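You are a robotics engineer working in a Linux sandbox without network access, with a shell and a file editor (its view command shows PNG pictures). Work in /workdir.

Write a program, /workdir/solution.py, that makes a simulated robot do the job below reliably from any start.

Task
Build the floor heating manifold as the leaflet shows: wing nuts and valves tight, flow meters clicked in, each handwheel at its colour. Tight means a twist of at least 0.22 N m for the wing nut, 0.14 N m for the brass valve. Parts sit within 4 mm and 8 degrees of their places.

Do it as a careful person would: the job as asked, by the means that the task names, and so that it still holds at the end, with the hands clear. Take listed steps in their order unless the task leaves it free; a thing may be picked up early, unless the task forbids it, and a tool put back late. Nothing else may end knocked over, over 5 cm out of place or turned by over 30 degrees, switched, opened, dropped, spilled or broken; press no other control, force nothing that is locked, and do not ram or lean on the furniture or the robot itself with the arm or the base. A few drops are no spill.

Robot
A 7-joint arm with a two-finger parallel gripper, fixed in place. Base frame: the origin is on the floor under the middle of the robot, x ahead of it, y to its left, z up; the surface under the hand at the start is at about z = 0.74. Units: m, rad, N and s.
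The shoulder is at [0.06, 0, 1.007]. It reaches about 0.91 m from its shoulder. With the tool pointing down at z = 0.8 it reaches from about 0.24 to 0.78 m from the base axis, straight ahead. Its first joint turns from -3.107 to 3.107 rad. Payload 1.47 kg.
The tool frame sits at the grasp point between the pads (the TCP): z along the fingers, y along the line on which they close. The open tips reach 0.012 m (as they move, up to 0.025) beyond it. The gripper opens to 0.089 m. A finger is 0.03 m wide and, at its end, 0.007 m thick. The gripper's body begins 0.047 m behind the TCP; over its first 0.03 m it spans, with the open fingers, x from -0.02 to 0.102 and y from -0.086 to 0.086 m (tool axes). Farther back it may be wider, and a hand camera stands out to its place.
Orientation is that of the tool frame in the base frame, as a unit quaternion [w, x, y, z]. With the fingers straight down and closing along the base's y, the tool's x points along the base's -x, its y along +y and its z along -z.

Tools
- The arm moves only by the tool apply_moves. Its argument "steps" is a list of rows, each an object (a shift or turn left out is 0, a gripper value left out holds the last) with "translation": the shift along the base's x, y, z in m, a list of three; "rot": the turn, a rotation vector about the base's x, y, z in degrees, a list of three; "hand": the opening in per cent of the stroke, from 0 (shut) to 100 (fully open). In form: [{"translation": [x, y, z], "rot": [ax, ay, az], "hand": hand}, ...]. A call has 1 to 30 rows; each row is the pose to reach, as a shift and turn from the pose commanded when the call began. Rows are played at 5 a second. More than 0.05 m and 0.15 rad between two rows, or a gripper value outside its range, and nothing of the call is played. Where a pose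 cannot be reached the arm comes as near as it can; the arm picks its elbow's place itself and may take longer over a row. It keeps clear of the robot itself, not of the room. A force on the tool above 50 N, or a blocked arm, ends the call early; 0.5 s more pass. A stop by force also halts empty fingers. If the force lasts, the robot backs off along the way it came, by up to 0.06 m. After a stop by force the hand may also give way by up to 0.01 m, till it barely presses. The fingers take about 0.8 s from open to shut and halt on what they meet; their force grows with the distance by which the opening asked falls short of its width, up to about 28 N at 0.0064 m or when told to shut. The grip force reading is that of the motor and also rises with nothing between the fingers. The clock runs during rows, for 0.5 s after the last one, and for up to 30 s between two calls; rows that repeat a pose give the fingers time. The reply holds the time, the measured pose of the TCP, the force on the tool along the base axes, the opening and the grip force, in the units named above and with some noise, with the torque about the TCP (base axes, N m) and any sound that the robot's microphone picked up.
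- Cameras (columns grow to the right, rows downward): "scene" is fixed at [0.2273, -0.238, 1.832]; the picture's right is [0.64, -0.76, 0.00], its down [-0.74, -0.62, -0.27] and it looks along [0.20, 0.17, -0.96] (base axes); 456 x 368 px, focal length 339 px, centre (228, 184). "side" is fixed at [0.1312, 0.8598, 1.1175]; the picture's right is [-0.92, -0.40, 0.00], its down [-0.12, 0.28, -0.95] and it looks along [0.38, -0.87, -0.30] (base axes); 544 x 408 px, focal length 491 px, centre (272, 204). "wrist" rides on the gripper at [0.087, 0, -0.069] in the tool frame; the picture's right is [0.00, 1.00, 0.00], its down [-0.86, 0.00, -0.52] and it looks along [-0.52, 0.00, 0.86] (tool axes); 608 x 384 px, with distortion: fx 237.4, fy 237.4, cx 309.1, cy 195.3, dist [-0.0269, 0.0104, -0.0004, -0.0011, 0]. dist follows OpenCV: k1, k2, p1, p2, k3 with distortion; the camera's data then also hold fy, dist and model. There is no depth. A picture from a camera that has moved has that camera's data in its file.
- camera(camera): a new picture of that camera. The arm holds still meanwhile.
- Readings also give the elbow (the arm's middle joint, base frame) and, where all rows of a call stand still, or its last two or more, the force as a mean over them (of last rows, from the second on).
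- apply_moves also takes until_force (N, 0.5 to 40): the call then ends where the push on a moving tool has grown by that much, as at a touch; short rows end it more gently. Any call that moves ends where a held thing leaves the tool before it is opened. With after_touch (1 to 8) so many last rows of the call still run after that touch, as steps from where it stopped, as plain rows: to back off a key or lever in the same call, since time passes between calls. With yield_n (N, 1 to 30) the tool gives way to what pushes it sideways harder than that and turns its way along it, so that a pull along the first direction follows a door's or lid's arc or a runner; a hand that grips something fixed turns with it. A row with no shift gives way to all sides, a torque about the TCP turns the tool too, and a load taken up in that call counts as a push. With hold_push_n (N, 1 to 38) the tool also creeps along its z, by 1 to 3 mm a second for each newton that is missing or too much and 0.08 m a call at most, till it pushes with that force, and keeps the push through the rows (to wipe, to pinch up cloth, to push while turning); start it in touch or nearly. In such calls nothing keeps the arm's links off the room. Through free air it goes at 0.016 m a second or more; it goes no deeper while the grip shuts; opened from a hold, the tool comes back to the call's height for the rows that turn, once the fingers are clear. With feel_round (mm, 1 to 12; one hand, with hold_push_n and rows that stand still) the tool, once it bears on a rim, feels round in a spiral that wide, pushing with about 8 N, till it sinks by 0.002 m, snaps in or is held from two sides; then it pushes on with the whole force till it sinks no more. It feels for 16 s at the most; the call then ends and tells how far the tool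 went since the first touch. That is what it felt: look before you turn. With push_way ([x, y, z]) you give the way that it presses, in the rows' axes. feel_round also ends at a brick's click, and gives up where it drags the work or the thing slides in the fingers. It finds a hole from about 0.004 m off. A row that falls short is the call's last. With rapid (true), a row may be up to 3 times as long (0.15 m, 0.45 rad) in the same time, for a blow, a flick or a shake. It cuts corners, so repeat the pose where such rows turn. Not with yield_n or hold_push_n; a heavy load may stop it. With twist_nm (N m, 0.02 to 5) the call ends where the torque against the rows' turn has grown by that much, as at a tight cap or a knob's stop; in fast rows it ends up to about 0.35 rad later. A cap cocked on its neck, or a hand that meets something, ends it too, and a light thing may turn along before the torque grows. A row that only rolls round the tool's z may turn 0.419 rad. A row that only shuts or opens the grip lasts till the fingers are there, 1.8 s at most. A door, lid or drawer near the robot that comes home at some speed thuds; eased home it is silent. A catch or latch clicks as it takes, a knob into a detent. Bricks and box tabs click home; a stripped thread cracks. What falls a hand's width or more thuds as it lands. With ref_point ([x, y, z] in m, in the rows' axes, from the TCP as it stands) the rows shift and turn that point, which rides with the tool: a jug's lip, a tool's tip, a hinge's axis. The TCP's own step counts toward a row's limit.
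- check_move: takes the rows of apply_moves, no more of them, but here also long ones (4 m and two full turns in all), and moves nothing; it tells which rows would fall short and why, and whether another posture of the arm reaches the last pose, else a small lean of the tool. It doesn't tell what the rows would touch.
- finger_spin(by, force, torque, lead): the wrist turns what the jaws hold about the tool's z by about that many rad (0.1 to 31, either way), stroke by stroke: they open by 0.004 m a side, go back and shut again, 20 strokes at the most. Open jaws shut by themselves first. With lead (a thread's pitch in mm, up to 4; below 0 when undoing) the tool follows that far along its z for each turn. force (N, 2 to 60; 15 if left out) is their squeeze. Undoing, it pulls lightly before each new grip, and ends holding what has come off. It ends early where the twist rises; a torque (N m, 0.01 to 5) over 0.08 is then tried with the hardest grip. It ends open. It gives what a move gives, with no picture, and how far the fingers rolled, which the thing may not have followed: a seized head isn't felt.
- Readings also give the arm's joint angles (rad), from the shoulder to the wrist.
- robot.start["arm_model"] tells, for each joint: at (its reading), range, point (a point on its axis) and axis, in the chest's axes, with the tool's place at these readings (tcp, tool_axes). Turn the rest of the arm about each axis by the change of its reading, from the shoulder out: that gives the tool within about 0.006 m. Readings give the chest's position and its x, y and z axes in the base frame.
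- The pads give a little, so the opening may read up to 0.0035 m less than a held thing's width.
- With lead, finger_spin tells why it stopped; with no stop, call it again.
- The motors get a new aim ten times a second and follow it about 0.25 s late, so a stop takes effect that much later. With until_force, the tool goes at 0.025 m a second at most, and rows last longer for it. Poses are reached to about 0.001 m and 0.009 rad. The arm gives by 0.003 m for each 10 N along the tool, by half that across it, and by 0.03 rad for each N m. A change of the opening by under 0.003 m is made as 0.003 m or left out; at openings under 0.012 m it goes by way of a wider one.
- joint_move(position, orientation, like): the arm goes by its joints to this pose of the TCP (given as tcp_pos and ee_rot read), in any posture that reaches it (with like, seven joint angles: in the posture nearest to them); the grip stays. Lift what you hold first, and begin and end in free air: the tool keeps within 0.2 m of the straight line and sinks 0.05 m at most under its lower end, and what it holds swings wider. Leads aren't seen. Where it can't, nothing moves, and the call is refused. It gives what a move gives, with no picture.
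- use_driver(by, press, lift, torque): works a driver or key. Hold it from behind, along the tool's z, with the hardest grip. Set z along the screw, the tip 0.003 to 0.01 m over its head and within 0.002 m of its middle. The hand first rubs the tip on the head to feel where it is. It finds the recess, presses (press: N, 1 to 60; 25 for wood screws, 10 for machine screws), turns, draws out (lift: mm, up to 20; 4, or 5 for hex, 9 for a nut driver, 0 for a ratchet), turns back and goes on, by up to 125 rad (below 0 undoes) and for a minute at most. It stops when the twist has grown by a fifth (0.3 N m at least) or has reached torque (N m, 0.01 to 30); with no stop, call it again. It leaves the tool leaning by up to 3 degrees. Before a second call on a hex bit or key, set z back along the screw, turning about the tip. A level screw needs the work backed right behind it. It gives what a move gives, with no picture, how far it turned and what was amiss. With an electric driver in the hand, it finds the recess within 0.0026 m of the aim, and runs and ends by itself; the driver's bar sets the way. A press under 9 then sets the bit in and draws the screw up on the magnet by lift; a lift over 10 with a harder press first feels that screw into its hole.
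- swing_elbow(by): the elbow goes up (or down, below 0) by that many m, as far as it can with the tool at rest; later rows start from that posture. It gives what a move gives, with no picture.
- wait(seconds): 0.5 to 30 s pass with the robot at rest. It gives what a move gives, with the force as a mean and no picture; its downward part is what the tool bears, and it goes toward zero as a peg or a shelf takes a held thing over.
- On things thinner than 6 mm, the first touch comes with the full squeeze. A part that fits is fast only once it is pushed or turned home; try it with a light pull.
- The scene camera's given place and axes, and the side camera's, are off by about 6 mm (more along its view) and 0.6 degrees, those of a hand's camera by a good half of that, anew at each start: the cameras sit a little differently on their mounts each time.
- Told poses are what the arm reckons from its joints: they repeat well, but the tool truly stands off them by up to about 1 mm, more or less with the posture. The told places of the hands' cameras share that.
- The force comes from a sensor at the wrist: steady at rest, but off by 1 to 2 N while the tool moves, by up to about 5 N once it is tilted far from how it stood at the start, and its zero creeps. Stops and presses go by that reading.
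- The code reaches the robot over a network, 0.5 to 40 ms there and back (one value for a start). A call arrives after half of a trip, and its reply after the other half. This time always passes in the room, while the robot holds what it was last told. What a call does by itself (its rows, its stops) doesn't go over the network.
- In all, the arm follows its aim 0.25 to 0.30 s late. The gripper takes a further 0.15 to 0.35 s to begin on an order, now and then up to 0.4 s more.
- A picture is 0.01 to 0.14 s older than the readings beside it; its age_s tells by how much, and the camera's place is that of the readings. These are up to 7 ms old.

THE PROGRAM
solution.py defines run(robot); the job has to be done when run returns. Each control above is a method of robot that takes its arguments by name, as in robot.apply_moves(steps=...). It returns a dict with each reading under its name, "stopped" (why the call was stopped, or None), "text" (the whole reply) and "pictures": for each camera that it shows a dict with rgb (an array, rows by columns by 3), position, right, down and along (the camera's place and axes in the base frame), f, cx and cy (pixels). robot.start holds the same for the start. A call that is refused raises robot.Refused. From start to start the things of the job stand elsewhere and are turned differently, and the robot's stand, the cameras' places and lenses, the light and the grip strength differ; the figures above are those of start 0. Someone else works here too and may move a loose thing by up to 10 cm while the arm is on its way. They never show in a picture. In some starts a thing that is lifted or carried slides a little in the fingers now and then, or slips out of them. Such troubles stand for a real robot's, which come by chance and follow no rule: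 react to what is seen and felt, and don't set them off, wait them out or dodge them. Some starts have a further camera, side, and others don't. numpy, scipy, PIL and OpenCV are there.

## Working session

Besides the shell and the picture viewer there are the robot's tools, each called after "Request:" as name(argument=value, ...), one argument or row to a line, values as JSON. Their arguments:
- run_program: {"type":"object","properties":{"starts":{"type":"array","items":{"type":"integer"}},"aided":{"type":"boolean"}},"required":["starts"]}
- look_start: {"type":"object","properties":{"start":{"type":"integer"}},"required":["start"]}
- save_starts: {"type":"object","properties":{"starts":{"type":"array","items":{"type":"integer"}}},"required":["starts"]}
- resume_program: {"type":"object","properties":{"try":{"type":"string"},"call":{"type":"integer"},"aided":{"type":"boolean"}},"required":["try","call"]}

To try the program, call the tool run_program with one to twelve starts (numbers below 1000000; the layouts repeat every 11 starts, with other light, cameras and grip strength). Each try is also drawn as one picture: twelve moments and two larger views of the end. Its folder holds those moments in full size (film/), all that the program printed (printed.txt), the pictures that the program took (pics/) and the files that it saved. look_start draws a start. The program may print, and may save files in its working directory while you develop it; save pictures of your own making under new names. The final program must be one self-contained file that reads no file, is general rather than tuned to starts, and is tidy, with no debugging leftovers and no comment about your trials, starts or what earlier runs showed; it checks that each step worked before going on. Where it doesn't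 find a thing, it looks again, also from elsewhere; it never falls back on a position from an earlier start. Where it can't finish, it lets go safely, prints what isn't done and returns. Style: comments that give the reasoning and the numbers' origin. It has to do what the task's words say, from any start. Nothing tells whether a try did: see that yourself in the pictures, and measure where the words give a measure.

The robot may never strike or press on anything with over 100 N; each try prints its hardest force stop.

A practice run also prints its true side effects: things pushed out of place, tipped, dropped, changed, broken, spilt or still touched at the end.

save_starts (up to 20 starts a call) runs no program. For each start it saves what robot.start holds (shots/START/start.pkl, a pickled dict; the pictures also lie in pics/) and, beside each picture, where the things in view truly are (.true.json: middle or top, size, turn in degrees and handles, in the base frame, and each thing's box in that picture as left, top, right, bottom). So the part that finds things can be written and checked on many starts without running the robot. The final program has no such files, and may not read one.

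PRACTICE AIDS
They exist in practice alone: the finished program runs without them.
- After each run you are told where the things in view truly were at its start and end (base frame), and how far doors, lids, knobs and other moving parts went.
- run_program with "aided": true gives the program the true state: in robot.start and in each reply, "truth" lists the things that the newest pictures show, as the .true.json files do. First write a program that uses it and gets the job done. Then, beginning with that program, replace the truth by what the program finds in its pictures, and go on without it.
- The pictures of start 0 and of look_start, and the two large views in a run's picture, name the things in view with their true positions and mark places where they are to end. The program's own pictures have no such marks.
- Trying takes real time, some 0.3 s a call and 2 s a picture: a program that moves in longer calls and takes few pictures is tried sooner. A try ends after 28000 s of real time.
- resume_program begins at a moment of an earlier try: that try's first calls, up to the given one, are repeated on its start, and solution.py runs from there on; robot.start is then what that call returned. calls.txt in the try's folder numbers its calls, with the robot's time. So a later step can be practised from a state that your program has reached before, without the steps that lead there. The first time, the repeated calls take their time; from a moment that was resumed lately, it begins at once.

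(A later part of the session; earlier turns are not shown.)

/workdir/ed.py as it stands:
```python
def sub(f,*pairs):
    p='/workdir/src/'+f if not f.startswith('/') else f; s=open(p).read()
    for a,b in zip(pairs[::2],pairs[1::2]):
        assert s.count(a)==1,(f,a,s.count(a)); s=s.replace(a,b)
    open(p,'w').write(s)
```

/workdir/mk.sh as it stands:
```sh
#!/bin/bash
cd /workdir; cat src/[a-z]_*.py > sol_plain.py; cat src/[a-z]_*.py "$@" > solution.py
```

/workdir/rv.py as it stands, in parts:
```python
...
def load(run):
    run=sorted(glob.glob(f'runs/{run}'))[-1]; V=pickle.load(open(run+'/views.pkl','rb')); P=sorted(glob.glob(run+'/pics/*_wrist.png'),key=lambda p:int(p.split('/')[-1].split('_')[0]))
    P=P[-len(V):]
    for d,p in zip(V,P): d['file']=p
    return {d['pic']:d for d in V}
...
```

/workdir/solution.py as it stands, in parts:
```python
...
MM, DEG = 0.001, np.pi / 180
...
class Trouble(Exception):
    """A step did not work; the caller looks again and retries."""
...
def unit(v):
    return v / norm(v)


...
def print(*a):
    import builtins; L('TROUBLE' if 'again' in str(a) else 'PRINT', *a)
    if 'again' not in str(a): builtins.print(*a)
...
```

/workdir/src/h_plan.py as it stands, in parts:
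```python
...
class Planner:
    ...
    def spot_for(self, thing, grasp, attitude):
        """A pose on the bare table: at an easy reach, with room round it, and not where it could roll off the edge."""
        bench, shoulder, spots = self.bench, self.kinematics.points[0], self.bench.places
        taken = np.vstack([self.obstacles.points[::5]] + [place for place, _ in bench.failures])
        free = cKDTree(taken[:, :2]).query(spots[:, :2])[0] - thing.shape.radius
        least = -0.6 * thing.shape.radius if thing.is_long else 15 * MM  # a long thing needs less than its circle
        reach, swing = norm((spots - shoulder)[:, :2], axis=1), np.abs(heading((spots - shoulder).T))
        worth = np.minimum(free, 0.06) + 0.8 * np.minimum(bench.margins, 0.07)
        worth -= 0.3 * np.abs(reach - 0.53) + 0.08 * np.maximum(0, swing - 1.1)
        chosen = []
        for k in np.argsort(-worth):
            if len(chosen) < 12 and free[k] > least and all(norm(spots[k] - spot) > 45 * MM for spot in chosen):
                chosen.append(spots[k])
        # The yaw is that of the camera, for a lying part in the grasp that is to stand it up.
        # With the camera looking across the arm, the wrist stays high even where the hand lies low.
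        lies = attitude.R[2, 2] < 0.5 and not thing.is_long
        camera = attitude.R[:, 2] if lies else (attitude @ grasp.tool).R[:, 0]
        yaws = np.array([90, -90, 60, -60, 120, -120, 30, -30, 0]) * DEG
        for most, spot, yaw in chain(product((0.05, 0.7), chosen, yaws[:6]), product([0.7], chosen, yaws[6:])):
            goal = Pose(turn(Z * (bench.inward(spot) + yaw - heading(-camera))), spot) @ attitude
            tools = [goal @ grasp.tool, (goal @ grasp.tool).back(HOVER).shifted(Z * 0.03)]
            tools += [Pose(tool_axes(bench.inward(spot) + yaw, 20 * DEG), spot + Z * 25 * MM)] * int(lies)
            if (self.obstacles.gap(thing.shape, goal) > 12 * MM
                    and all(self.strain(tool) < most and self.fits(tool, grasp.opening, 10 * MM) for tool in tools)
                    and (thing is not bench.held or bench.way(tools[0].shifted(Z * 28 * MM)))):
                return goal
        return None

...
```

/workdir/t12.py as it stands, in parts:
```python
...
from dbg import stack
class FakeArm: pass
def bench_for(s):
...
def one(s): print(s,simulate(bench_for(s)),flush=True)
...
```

```bash
cd /workdir && sed -i 's/class FakeArm: pass/class FakeArm: pass\nBench.way=lambda s,t: True/' t12.py && OMP_NUM_THREADS=1 timeout 280 python3 t12.py 0 3 4 6 8 9 > v/a.txt 2>&1; cat > /tmp/e1.py <<'E'
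import sys; sys.path.insert(0,'/workdir')
from ed import sub
sub('h_plan.py','''        worth = np.minimum(free, 0.06) + 0.8 * np.minimum(bench.margins, 0.07)
''','''        # A part that tips over or falls rolls for up to 0.18 m, and the margins start 0.05 m within the edge.
        worth = np.minimum(free, 0.06) + 0.8 * np.minimum(bench.margins, 0.07 if thing.is_long else 0.13)
''')
E
python3 /tmp/e1.py; ./mk.sh z_debug.py; OMP_NUM_THREADS=1 timeout 280 python3 t12.py 0 3 4 6 8 9 > v/b.txt 2>&1; for f in a b; do sort -n v/$f.txt | sed -E 's/red b.*(nut:[^;]*;[^;]*;)/\1/; s/yello.*//' | cut -c1-330; echo; done
```

```text
  return v / norm(v)
/workdir/sol_plain.py:44: RuntimeWarning: invalid value encountered in divide
0 9s nut: 24.2 13.1@-29,0 0.1; meter: 0.0; meter: 11.9@-29,0 0.0; meter: 12.8@-29,0 0.0; meter: 20.0 11.8@-29,0 0.0; valve: 0.6; valve: 0.6; valve: 20.1 12.2@-29,0 0.0; valve: 23.5 12.2@-29,0 0.0; 
3 24s nut: 13.1@45,-13 0.1; meter: 0.0; meter: 22.1 11.8@47,-13 0.0; meter: shove(-120,h13) 22.4 11.8@47,-13 0.0; meter: shove(-105,h2) 23.5 11.8@47,-13 0.0; valve: 0.5; valve: 0.5; valve: 0.6; valve: 20.4 12.2@45,-13 0.0; 
4 39s nut: 13.2@50,-13 0.1; meter: 0.0; meter: 0.0; meter: 11.9@50,-13 0.0; meter: 12.2@50,-13 0.0; valve: 21.0 12.1@45,-8 0.0; valve: 22.8 12.2@45,-8 0.0; valve: 25.0 12.2@45,-8 0.0; valve: shove(-105,h17) 12.2@45,-8 0.0; 
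6 15s nut: 13.1@45,-13 0.1; meter: 0.0; meter: 11.9@45,-10 0.0; meter: 11.9@45,-10 0.0; meter: 21.3 11.8@45,-10 0.0; valve: 0.6; valve: 20.4 12.2@45,-13 0.0; valve: 27.4 12.1@45,-13 0.0; valve: 14.9@45,-13 0.0; 
8 5s nut: 19.2@57,-13 0.1; meter: 0.0; meter: 11.0@60,-13 0.0; meter: 11.8@60,-13 0.0; meter: 11.9@60,-13 0.0; valve: 0.5; valve: 12.8@57,-13 0.0; valve: 13.5@57,-13 0.0; valve: 14.7@57,-13 0.0; 
9 6s nut: 13.1@52,-13 0.1; meter: 0.0; meter: 11.9@52,-13 0.0; meter: 14.2@52,-13 0.0; meter: 20.2 11.8@52,-13 0.0; valve: 0.5; valve: 12.2@52,-13 0.0; valve: 12.5@52,-13 0.0; valve: 13.4@52,-13 0.0; 

  return v / norm(v)
/workdir/sol_plain.py:44: RuntimeWarning: invalid value encountered in divide
0 8s nut: 24.2 13.1@-27,4 0.1; meter: 0.0; meter: 11.9@-27,4 0.0; meter: 12.8@-27,4 0.0; meter: 20.0 11.8@-27,4 0.0; valve: 0.6; valve: 0.6; valve: 20.1 12.2@-27,4 0.0; valve: 23.5 12.2@-27,4 0.0; 
3 23s nut: 13.1@45,-13 0.1; meter: 0.0; meter: 22.1 11.8@47,-13 0.0; meter: shove(-120,h13) 22.4 11.8@47,-13 0.0; meter: shove(-105,h2) 23.5 11.8@47,-13 0.0; valve: 0.5; valve: 0.5; valve: 0.6; valve: 20.4 12.2@47,-10 0.0; 
4 38s nut: 13.2@45,-8 0.1; meter: 0.0; meter: 0.0; meter: 11.9@47,-8 0.0; meter: 12.2@47,-8 0.0; valve: 21.0 12.1@45,-8 0.0; valve: 22.8 12.2@45,-8 0.0; valve: 25.0 12.2@45,-8 0.0; valve: shove(-105,h17) 12.2@45,-8 0.0; 
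6 15s nut: 13.1@47,-8 0.1; meter: 0.0; meter: 11.9@47,-8 0.0; meter: 11.9@47,-8 0.0; meter: 21.3 11.8@47,-8 0.0; valve: 0.6; valve: 20.4 12.2@47,-8 0.0; valve: 27.4 12.1@45,-8 0.0; valve: 14.9@45,-8 0.0; 
8 8s nut: 19.2@57,-8 0.1; meter: 0.0; meter: 11.0@57,-5 0.0; meter: 11.8@57,-5 0.0; meter: 11.9@57,-5 0.0; valve: 0.5; valve: 12.8@57,-8 0.1; valve: 13.5@57,-8 0.1; valve: 14.7@57,-8 0.1; 
9 6s nut: 13.1@52,-8 0.1; meter: 0.0; meter: 11.9@55,-8 0.0; meter: 14.2@55,-8 0.0; meter: 20.2 11.8@55,-8 0.0; valve: 0.5; valve: 12.2@52,-8 0.0; valve: 12.5@52,-8 0.0; valve: 13.4@52,-8 0.0; 
```

```bash
cd /workdir; grep -l -i warning runs/032_*/printed.txt; OMP_NUM_THREADS=1 timeout 280 python3 -W error::RuntimeWarning -c "
import t12
for s in (0,8,9,6,3): t12.one(s)" 2>&1 | grep -v '^[0-9] ' | tail -12 | cut -c1-200
```

```text
    pl.obstacles=b.obstacles(p.thing); b.held,b.grasp=p.thing,p.grasp; b.arm.pose=p.thing.pose@p.grasp.tool; goal=pl.seat_for(p.thing,p.grasp,seat) if p.purpose=='build' else pl.resting_place(['lay'] 
                                                                                                                                                                               ~~~~~~~~~~~~~~~~^^^^^^^^^
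  File "/workdir/sol_plain.py", line 1444, in resting_place
    attitudes = [self.set_down(thing, bench.grasp.tool, bench.grasp.width, purpose)[1] for purpose in purposes]
                 ~~~~~~~~~~~~~^^^^^^^^^^^^^^^^^^^^^^^^^^^^^^^^^^^^^^^^^^^^^^^^^^^^^
  File "/workdir/sol_plain.py", line 1376, in set_down
    pivots, most = ([X, -X], 70 * DEG) if up[2] < -0.7 else ([unit(np.cross(up, Z))], 43 * DEG)
                                                              ~~~~^^^^^^^^^^^^^^^^^
  File "/workdir/sol_plain.py", line 44, in unit
    return v / norm(v)
           ~~^~~~~~~~~
RuntimeWarning: invalid value encountered in divide
```

```bash
cd /workdir && python3 ls.py 032_start167 440 552 | grep -v -E 'gaze|load_has|grasp_is' | cut -c1-175 | head -44; python3 ls.py 032 'TROUBLE.*(stopped|short)|STOP.*(reach|swing)|(reach|swing).*STOP' | cut -c1-190 | grep -v TROUBLE
```

```text
#440 t709 press<engage {force: 2} [-76.3 51.9 128.2] q7 0.11 F [0.5 -0.7 -0.8] Tz 0.00 o 15.6 STOP
#441 t714 press<engage {force: 36} [-75.1 52.6 121.7] q7 0.11 F [1.6 -3.5 2.3] Tz 0.01 o 15.6 STOP heard: snap
#442 t716 fingers<release<finish [-75.1 52.7 121.7] q7 0.11 F [0.6 -0.8 -0.3] Tz 0.00 o 27.2
#443 t718 reach<release<finish [-76.8 51.5 171.0] q7 0.11 F [0.8 -0.6 -0.4] Tz 0.00 o 27.2
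install DONE meter [-75.0 51.7 99.0] tilt 0 t=718 (3.1s)
best meter [78.2 157.2 12.1] tilt 99 cost 11.8 w 25.0 open 39.0 stand (0.8s)
#444 t720 fingers<pick<advance [-76.8 51.4 170.6] q7 0.11 F [0.8 -0.7 -0.5] Tz 0.00 o 39.2
#448 pic 52 confirm
confirm meter [79.0 157.6 12.1] tilt 99 True score 1.04 seen 1.00 (0.1s)
best meter [79.0 157.6 12.1] tilt 99 cost 11.8 w 25.0 open 39.0 stand (0.4s)
#449 t728 reach<pick<advance [61.5 153.7 57.4] q7 -1.27 F [1.4 -0.4 -2.3] Tz -0.02 o 39.2
#450 t730 reach<pick<advance {force: 6} [75.6 157.4 32.2] q7 -1.27 F [1.3 -0.5 -2.1] Tz -0.02 o 39.2
#451 t731 fingers<pick<advance [75.6 157.4 32.4] q7 -1.27 F [1.5 -0.5 -1.9] Tz -0.01 o 24.8
#453 t733 pick<advance [75.3 157.8 57.7] q7 -1.31 F [1.4 -0.5 -2.2] Tz -0.03 o 24.8
resting_place [475.0 -160.0 0.0] tilt 0 (0.2s)
#455 t735 reach<travel<put_down [75.3 156.9 175.5] [0.9 0.8 0.0 1.0 -0.6 1.3 -1.4] F [1.4 -0.8 -2.0] Tz -0.01 o 0.0 STOP stopped in row 5: the held th
TROUBLE meter: the hand was stopped on its way
#456 t736 let_go [60.3 153.9 201.5] q7 -1.43 F [1.6 -0.4 -2.3] Tz -0.04 o 0.0
#457 t738 fingers<search [60.3 153.9 201.4] q7 -1.43 F [1.6 -0.5 -2.3] Tz -0.04 o 88.8
update missing {}; meter [262.3 132.8 12.1] tilt 99 0.77; meter [414.3 152.1 12.1] tilt 99 0.72; valve [343.4 -27.3 11.7] tilt 90 0.71; valve [435.0 2
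best meter [159.3 184.2 12.1] tilt 99 cost 20.2 w 25.0 open 39.0 lay (0.9s)
#464 t754 fingers<pick<advance [85.5 164.5 178.4] q7 1.27 F [0.9 -0.5 -1.2] Tz 0.01 o 38.4
#467 pic 58 confirm
confirm meter [159.1 184.6 12.1] tilt 99 True score 0.81 seen 1.00 (0.1s)
best meter [159.1 184.6 12.1] tilt 99 cost 20.2 w 25.0 open 39.0 lay (0.3s)
#468 t757 reach<pick<advance [148.1 180.7 58.4] q7 1.20 F [1.1 -0.4 -0.7] Tz 0.00 o 38.4
#469 t759 reach<pick<advance {force: 6} [150.4 181.7 29.3] q7 1.19 F [0.8 -0.4 -0.5] Tz 0.00 o 38.4
#470 t761 fingers<pick<advance [150.4 181.7 29.4] q7 1.19 F [0.8 -0.3 -0.4] Tz 0.00 o 24.8
#472 t762 pick<advance [150.6 181.9 54.6] q7 1.19 F [0.6 -0.8 -1.2] Tz 0.01 o 24.8
resting_place [475.0 -160.0 16.6] tilt 99 (0.2s)
#478 t774 put_down<advance {force: 3} [462.8 -145.9 29.2] q7 -1.66 F [0.8 -0.7 0.1] Tz 0.01 o 24.8 STOP
#479 t775 fingers<release<put_down [462.8 -145.9 29.2] q7 -1.66 F [0.5 -0.6 0.1] Tz 0.01 o 39.2
... 68 more
163: #793 t1262 reach<travel<put_down [321.7 -24.4 137.0] [0.5 0.3 -0.0 1.9 0.2 1.0 1.1] F [0.4 -0.4 0.0] Tz 0.00 o 0.0 STOP stopped in row 3: the held thi
167: #455 t735 reach<travel<put_down [75.3 156.9 175.5] [0.9 0.8 0.0 1.0 -0.6 1.3 -1.4] F [1.4 -0.8 -2.0] Tz -0.01 o 0.0 STOP stopped in row 5: the held th
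167: #546 t884 reach<pick<advance {force: 6} [253.8 133.4 33.1] q7 -1.79 F [0.5 -0.5 0.8] Tz 0.00 o 34.0 STOP
168: #77 t134 reach<travel [74.1 -176.1 139.5] [0.6 -0.4 0.0 2.7 0.0 0.8 0.9] F [-0.5 -0.3 0.0] Tz -0.01 o 0.0 STOP stopped in row 4: the held thing left t
171: #55 t100 reach<travel [-290.3 83.9 166.7] [1.3 0.7 0.0 1.2 -0.0 1.2 0.6] F [0.5 0.3 -0.7] Tz 0.00 o 0.0 STOP stopped in row 4: the held thing left the
171: #266 t446 reach<travel<put_down [210.0 -214.8 58.0] [0.1 -0.1 0.0 2.7 0.0 0.6 0.2] F [-0.2 0.4 -0.9] Tz 0.02 o 0.0 STOP stopped in row 1: the held thi
171: #683 t1090 reach<travel [450.0 -134.3 170.4] [-0.1 0.3 0.0 1.8 -0.0 1.0 -0.0] F [0.1 0.2 -1.4] Tz 0.02 o 0.0 STOP heard: thud / stopped in row 5: the 
```

```bash
cd /workdir && cat > /tmp/e1.py <<'E'
import sys; sys.path.insert(0,'/workdir')
from ed import sub
sub('h_plan.py','([unit(np.cross(up, Z))], 43 * DEG)','([unit(np.cross(up, Z) + 1e-9 * X)], 43 * DEG)')
E
python3 /tmp/e1.py; ./mk.sh; awk 'length>120' solution.py; python3 ls.py 032_start167 519 548 all | grep -v -E 'gaze' | cut -c1-175 | head -30; cat src/f_arm.py; grep -n -i -E '\b(trial|tries|run[s ]|start[s ]|test|debug|earlier|layout)' solution.py | grep -E '#|"""' | cut -c1-150; python3 -m pyflakes solution.py 2>&1 | head
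```

```text
#519 t840 reach<travel<pick [-25.9 52.1 200.4] q7 0.02 F [0.7 -0.5 0.0] Tz 0.00 o 31.2
#520 t843 swing<travel<pick [254.7 133.0 200.2] q7 1.32 F [0.4 -0.7 0.0] Tz 0.00 o 31.2
#521 t845 reach<travel<pick [254.8 133.1 86.1] q7 1.32 F [0.3 -0.7 -0.1] Tz 0.01 o 31.2
#522 pic 69 confirm
confirm meter [262.1 133.1 12.1] tilt 99 True score 0.86 seen 1.00 (0.1s)
best meter [262.1 133.1 12.1] tilt 99 cost 21.1 w 25.0 open 34.0 lay (1.1s)
#523 t848 fingers<pick<advance [254.8 133.1 86.4] q7 1.32 F [0.3 -0.6 0.0] Tz 0.00 o 34.4
#524 t849 reach<pick<advance [253.4 132.9 58.7] q7 1.32 F [0.3 -0.5 -0.1] Tz 0.00 o 34.4
#525 t851 reach<pick<advance {force: 6} [254.7 133.7 33.0] q7 1.32 F [-0.2 -1.0 3.7] Tz 0.00 o 34.4
#526 t852 reach<pick<advance {force: 6} [254.4 134.1 33.0] q7 1.32 F [-1.8 -1.8 8.8] Tz -0.01 o 34.8
#527 t853 reach<pick<advance {force: 6} [254.5 134.1 33.1] q7 1.32 F [-2.2 -2.1 13.5] Tz -0.03 o 35.2
TROUBLE meter: the arm falls short
#528 t854 let_go [254.0 132.0 52.5] q7 1.31 F [0.6 -0.3 -0.3] Tz 0.01 o 34.4
#529 t856 fingers<search [254.0 131.7 51.9] q7 1.31 F [0.7 -0.5 -0.2] Tz 0.00 o 88.8
update missing {}; meter [262.2 132.8 12.1] tilt 99 0.77; meter [411.6 152.5 12.1] tilt 99 0.72; valve [344.1 -27.7 11.7] tilt 90 0.71; valve [435.5 2
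best meter [262.2 132.8 12.1] tilt 99 cost 17.6 w 25.0 open 31.0 stand (0.4s)
#537 t869 fingers<pick<advance [281.4 134.6 177.9] q7 1.27 F [1.1 -0.3 -0.7] Tz 0.00 o 30.8
#538 t871 swing<travel<pick [279.1 108.7 109.9] q7 1.11 F [-0.1 -0.6 0.9] Tz -0.02 o 30.8
#539 t872 reach<travel<pick [285.7 130.8 83.0] q7 1.17 F [-0.2 -0.8 1.0] Tz -0.03 o 30.8
#540 pic 73 confirm
confirm meter [261.5 132.9 12.1] tilt 99 True score 0.82 seen 1.00 (0.1s)
best meter [261.5 132.9 12.1] tilt 99 cost 21.2 w 25.0 open 34.0 lay (1.0s)
#541 t874 fingers<pick<advance [285.7 130.8 83.1] q7 1.17 F [-0.1 -0.7 0.9] Tz -0.02 o 34.0
#542 t876 reach<travel<pick [278.4 108.6 111.0] q7 1.12 F [-0.4 -0.5 1.3] Tz -0.02 o 34.0
#543 t880 swing<travel<pick [253.7 133.7 110.2] q7 -1.80 F [0.7 -0.7 -0.1] Tz 0.01 o 34.0
#544 t881 reach<travel<pick [253.7 132.4 83.4] q7 -1.80 F [0.6 -0.5 -0.3] Tz 0.00 o 34.0
#545 t882 reach<pick<advance [252.9 132.7 60.2] q7 -1.80 F [0.7 -0.3 -0.4] Tz 0.01 o 34.0
#546 t884 reach<pick<advance {force: 6} [253.8 133.4 33.1] q7 -1.79 F [0.5 -0.5 0.8] Tz 0.00 o 34.0 STOP
TROUBLE meter: the hand was stopped on its way
#547 t886 let_go [253.6 133.4 63.4] q7 -1.79 F [0.6 -0.4 -0.1] Tz 0.00 o 34.0


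# ---------------------------------------------------------------- the arm

STROKE = 0.089


class Arm:
    """The robot's controls, and what its last reply told."""

    def __init__(self, robot):
        self.robot, self.kinematics = robot, Kinematics(robot.start)
        self.read(robot.start)

    def read(self, reply):
        self.pose, self.joints = tool_pose(reply), np.array(reply["joint angles"])
        self.opening, self.stopped, self.text = reply["opening"], bool(reply["stopped"]), reply["text"]
        self.force, self.torque = np.array(reply["contact_force"]), np.array(reply["wrist_torque"])

    def step(self, shift=0 * Z, spin=0 * Z, pace=30 * MM, **guards):
        """A straight move in rows of at most pace, the last one twice to come to rest. Tells whether it was stopped."""
        rolls = norm(shift) < MM and norm(np.cross(spin, self.pose.R[:, 2])) < 0.02 * norm(spin)
        count = int(np.ceil(max(1, norm(shift) / pace, norm(spin) / (0.4 if rolls else 0.14))))
        for done in range(0, count, 29):
            parts = np.arange(1, min(29, count - done) + 1) / count
            rows = [{"translation": (shift * k).tolist(), "rot": (spin * k / DEG).tolist()} for k in parts]
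            self.read(self.robot.apply_moves(steps=rows + rows[-1:], **guards))
            if self.stopped:
                break
        return self.stopped

    def reach(self, target, within=3 * MM, **options):
        """Goes straight to the pose. The joints move in jerks of about 1 mm, so it may take another pass or two."""
        for _ in range(3):
            shift, spin = target.p - self.pose.p, turn_vector(target.R @ self.pose.R.T)
            if norm(shift) < within and norm(spin) < 0.012:
                return
            if self.step(shift, spin, **options):
                raise Trouble("the hand was stopped on its way")
        if norm(target.p - self.pose.p) > within + 1.5 * MM:
            raise Trouble("the arm falls short")

    def swing(self, path):
        """Follows a path of joint angles: in one go, or by rows where the robot finds no way of its own."""
        poses = [self.kinematics.forward(q)[0] for q in path]
        x, y, z, w = Rotation.from_matrix(poses[-1].R).as_quat()
        try:
            self.read(self.robot.joint_move(position=poses[-1].p.tolist(), orientation=[w, x, y, z],
                                            like=path[-1].tolist()))
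        except self.robot.Refused:
            for pose in poses[2::2]:
                self.reach(pose, 10 * MM)
        if self.stopped:
            raise Trouble("the hand was stopped on its way")

    def raise_elbow(self):
        """In straight moves the arm picks its elbow's place itself, and may get near the limit of its first joint."""
        if abs(self.joints[2]) > 0.15:
            self.read(self.robot.swing_elbow(by=0.1))

    def fingers(self, opening):
        self.read(self.robot.apply_moves(steps=[{"hand": 100 * min(1.0, opening / STROKE)}, {}]))


class Obstacles:
    """The table's top and points on the surfaces of things, to measure clearances against."""

    def __init__(self, table, things=(), points=np.zeros((0, 3))):
        self.table, self.points = table, np.vstack([points] + [t.pose(t.shape.skin) for t in things])

    def distances(self, shape, pose, most):
        local = pose.inv()(self.points)
        near = ((local > shape.corners.min(0) - most) & (local < shape.corners.max(0) + most)).all(1)
        distances = np.full(len(local), most)
        distances[near] = shape.distance(local[near])
        return distances

    def around(self, shape, pose, within):
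        return Obstacles(self.table, points=self.points[self.distances(shape, pose, within) < within])

    def gap(self, shape, pose, most=30 * MM):
        """The room between the shape at this pose and the things."""
        return self.distances(shape, pose, most).min(initial=most)

    def height(self, shape, pose):
        return pose(shape.corners)[:, 2].min() - self.table

    def arm_gap(self, joints):
        """The room round forearm and wrist, taken as 60 mm thick about the line through their joints."""
        line = np.vstack([np.linspace(joints[3], joints[5], 8), np.linspace(joints[5], joints[6], 3)])
        return cdist(line, self.points[::10]).min(initial=line[:, 2].min() - self.table) - 60 * MM


def hand(opening):
    return hand_shape(round(opening / MM))
274:    # The first search starts from each view's own sighting, as the letters would draw a wide search astray.
605:    """Tries the thing every 10 mm along a way, and moves it to the best place that no other takes. Returns the gain."""
1153:        """The hand's attitudes in the tries that went wrong at this thing's place."""
1400:        """The seat, turned as the part's symmetry allows. What is to be screwed starts with the wrist wound back."""
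1418:        # A part that tips over or falls rolls for up to 0.18 m, and the margins start 0.05 m within the edge.
1637:        # A part slides by up to 6 mm in the fingers; a touch much earlier than that is on something else.
1735:        """Tries the held part on its seat, where the hand would stand at this height. Tells whether it went in."""
python3.13: No module named pyflakes
```

```bash
cd /workdir && cat > /tmp/e1.py <<'E'
import sys; sys.path.insert(0,'/workdir')
from ed import sub
sub('f_arm.py','reply["opening"], bool(reply["stopped"]), reply["text"]','reply["opening"], reply["stopped"], reply["text"]',
'''                raise Trouble("the hand was stopped on its way")
        if norm''','''                raise Trouble(self.stopped)
        if norm''',
'''        if self.stopped:
            raise Trouble("the hand was stopped on its way")''','''        if self.stopped:
            raise Trouble(self.stopped)''',
'the last one twice to come to rest. Tells whether it was stopped.','the last one twice to come to rest. Tells why it stopped, if so.')
E
python3 /tmp/e1.py; ./mk.sh; awk 'length>120' solution.py; python3 -m py_compile solution.py; grep -n -E 'stopped|touched' solution.py | cut -c1-140; python3 -c "
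import pickle; s=pickle.load(open('shots/0/start.pkl','rb')); print(repr(s['stopped']))"; grep -c -E 'open\(|pickle|truth' solution.py; rm -rf src_bak_033; cp -r src src_bak_033; md5sum solution.py
```

```text
860:        self.opening, self.stopped, self.text = reply["opening"], reply["stopped"], reply["text"]
864:        """A straight move in rows of at most pace, the last one twice to come to rest. Tells why it stopped, if so."""
871:            if self.stopped:
873:        return self.stopped
882:                raise Trouble(self.stopped)
896:        if self.stopped:
897:            raise Trouble(self.stopped)
1636:        touched = arm.step(-Z * 40 * MM, pace=2 * MM, until_force=3)
1641:        self.balked = not self.balked and (early if touched else not thing.is_long)
1729:        stopped, text = arm.step(Z * (aim - arm.pose.p[2]), pace=1.4 * MM, until_force=force), arm.text
1730:        if not stopped:
None
0
3ab46e6db0ed2e92705c9a40b0ad7c3f  solution.py
```

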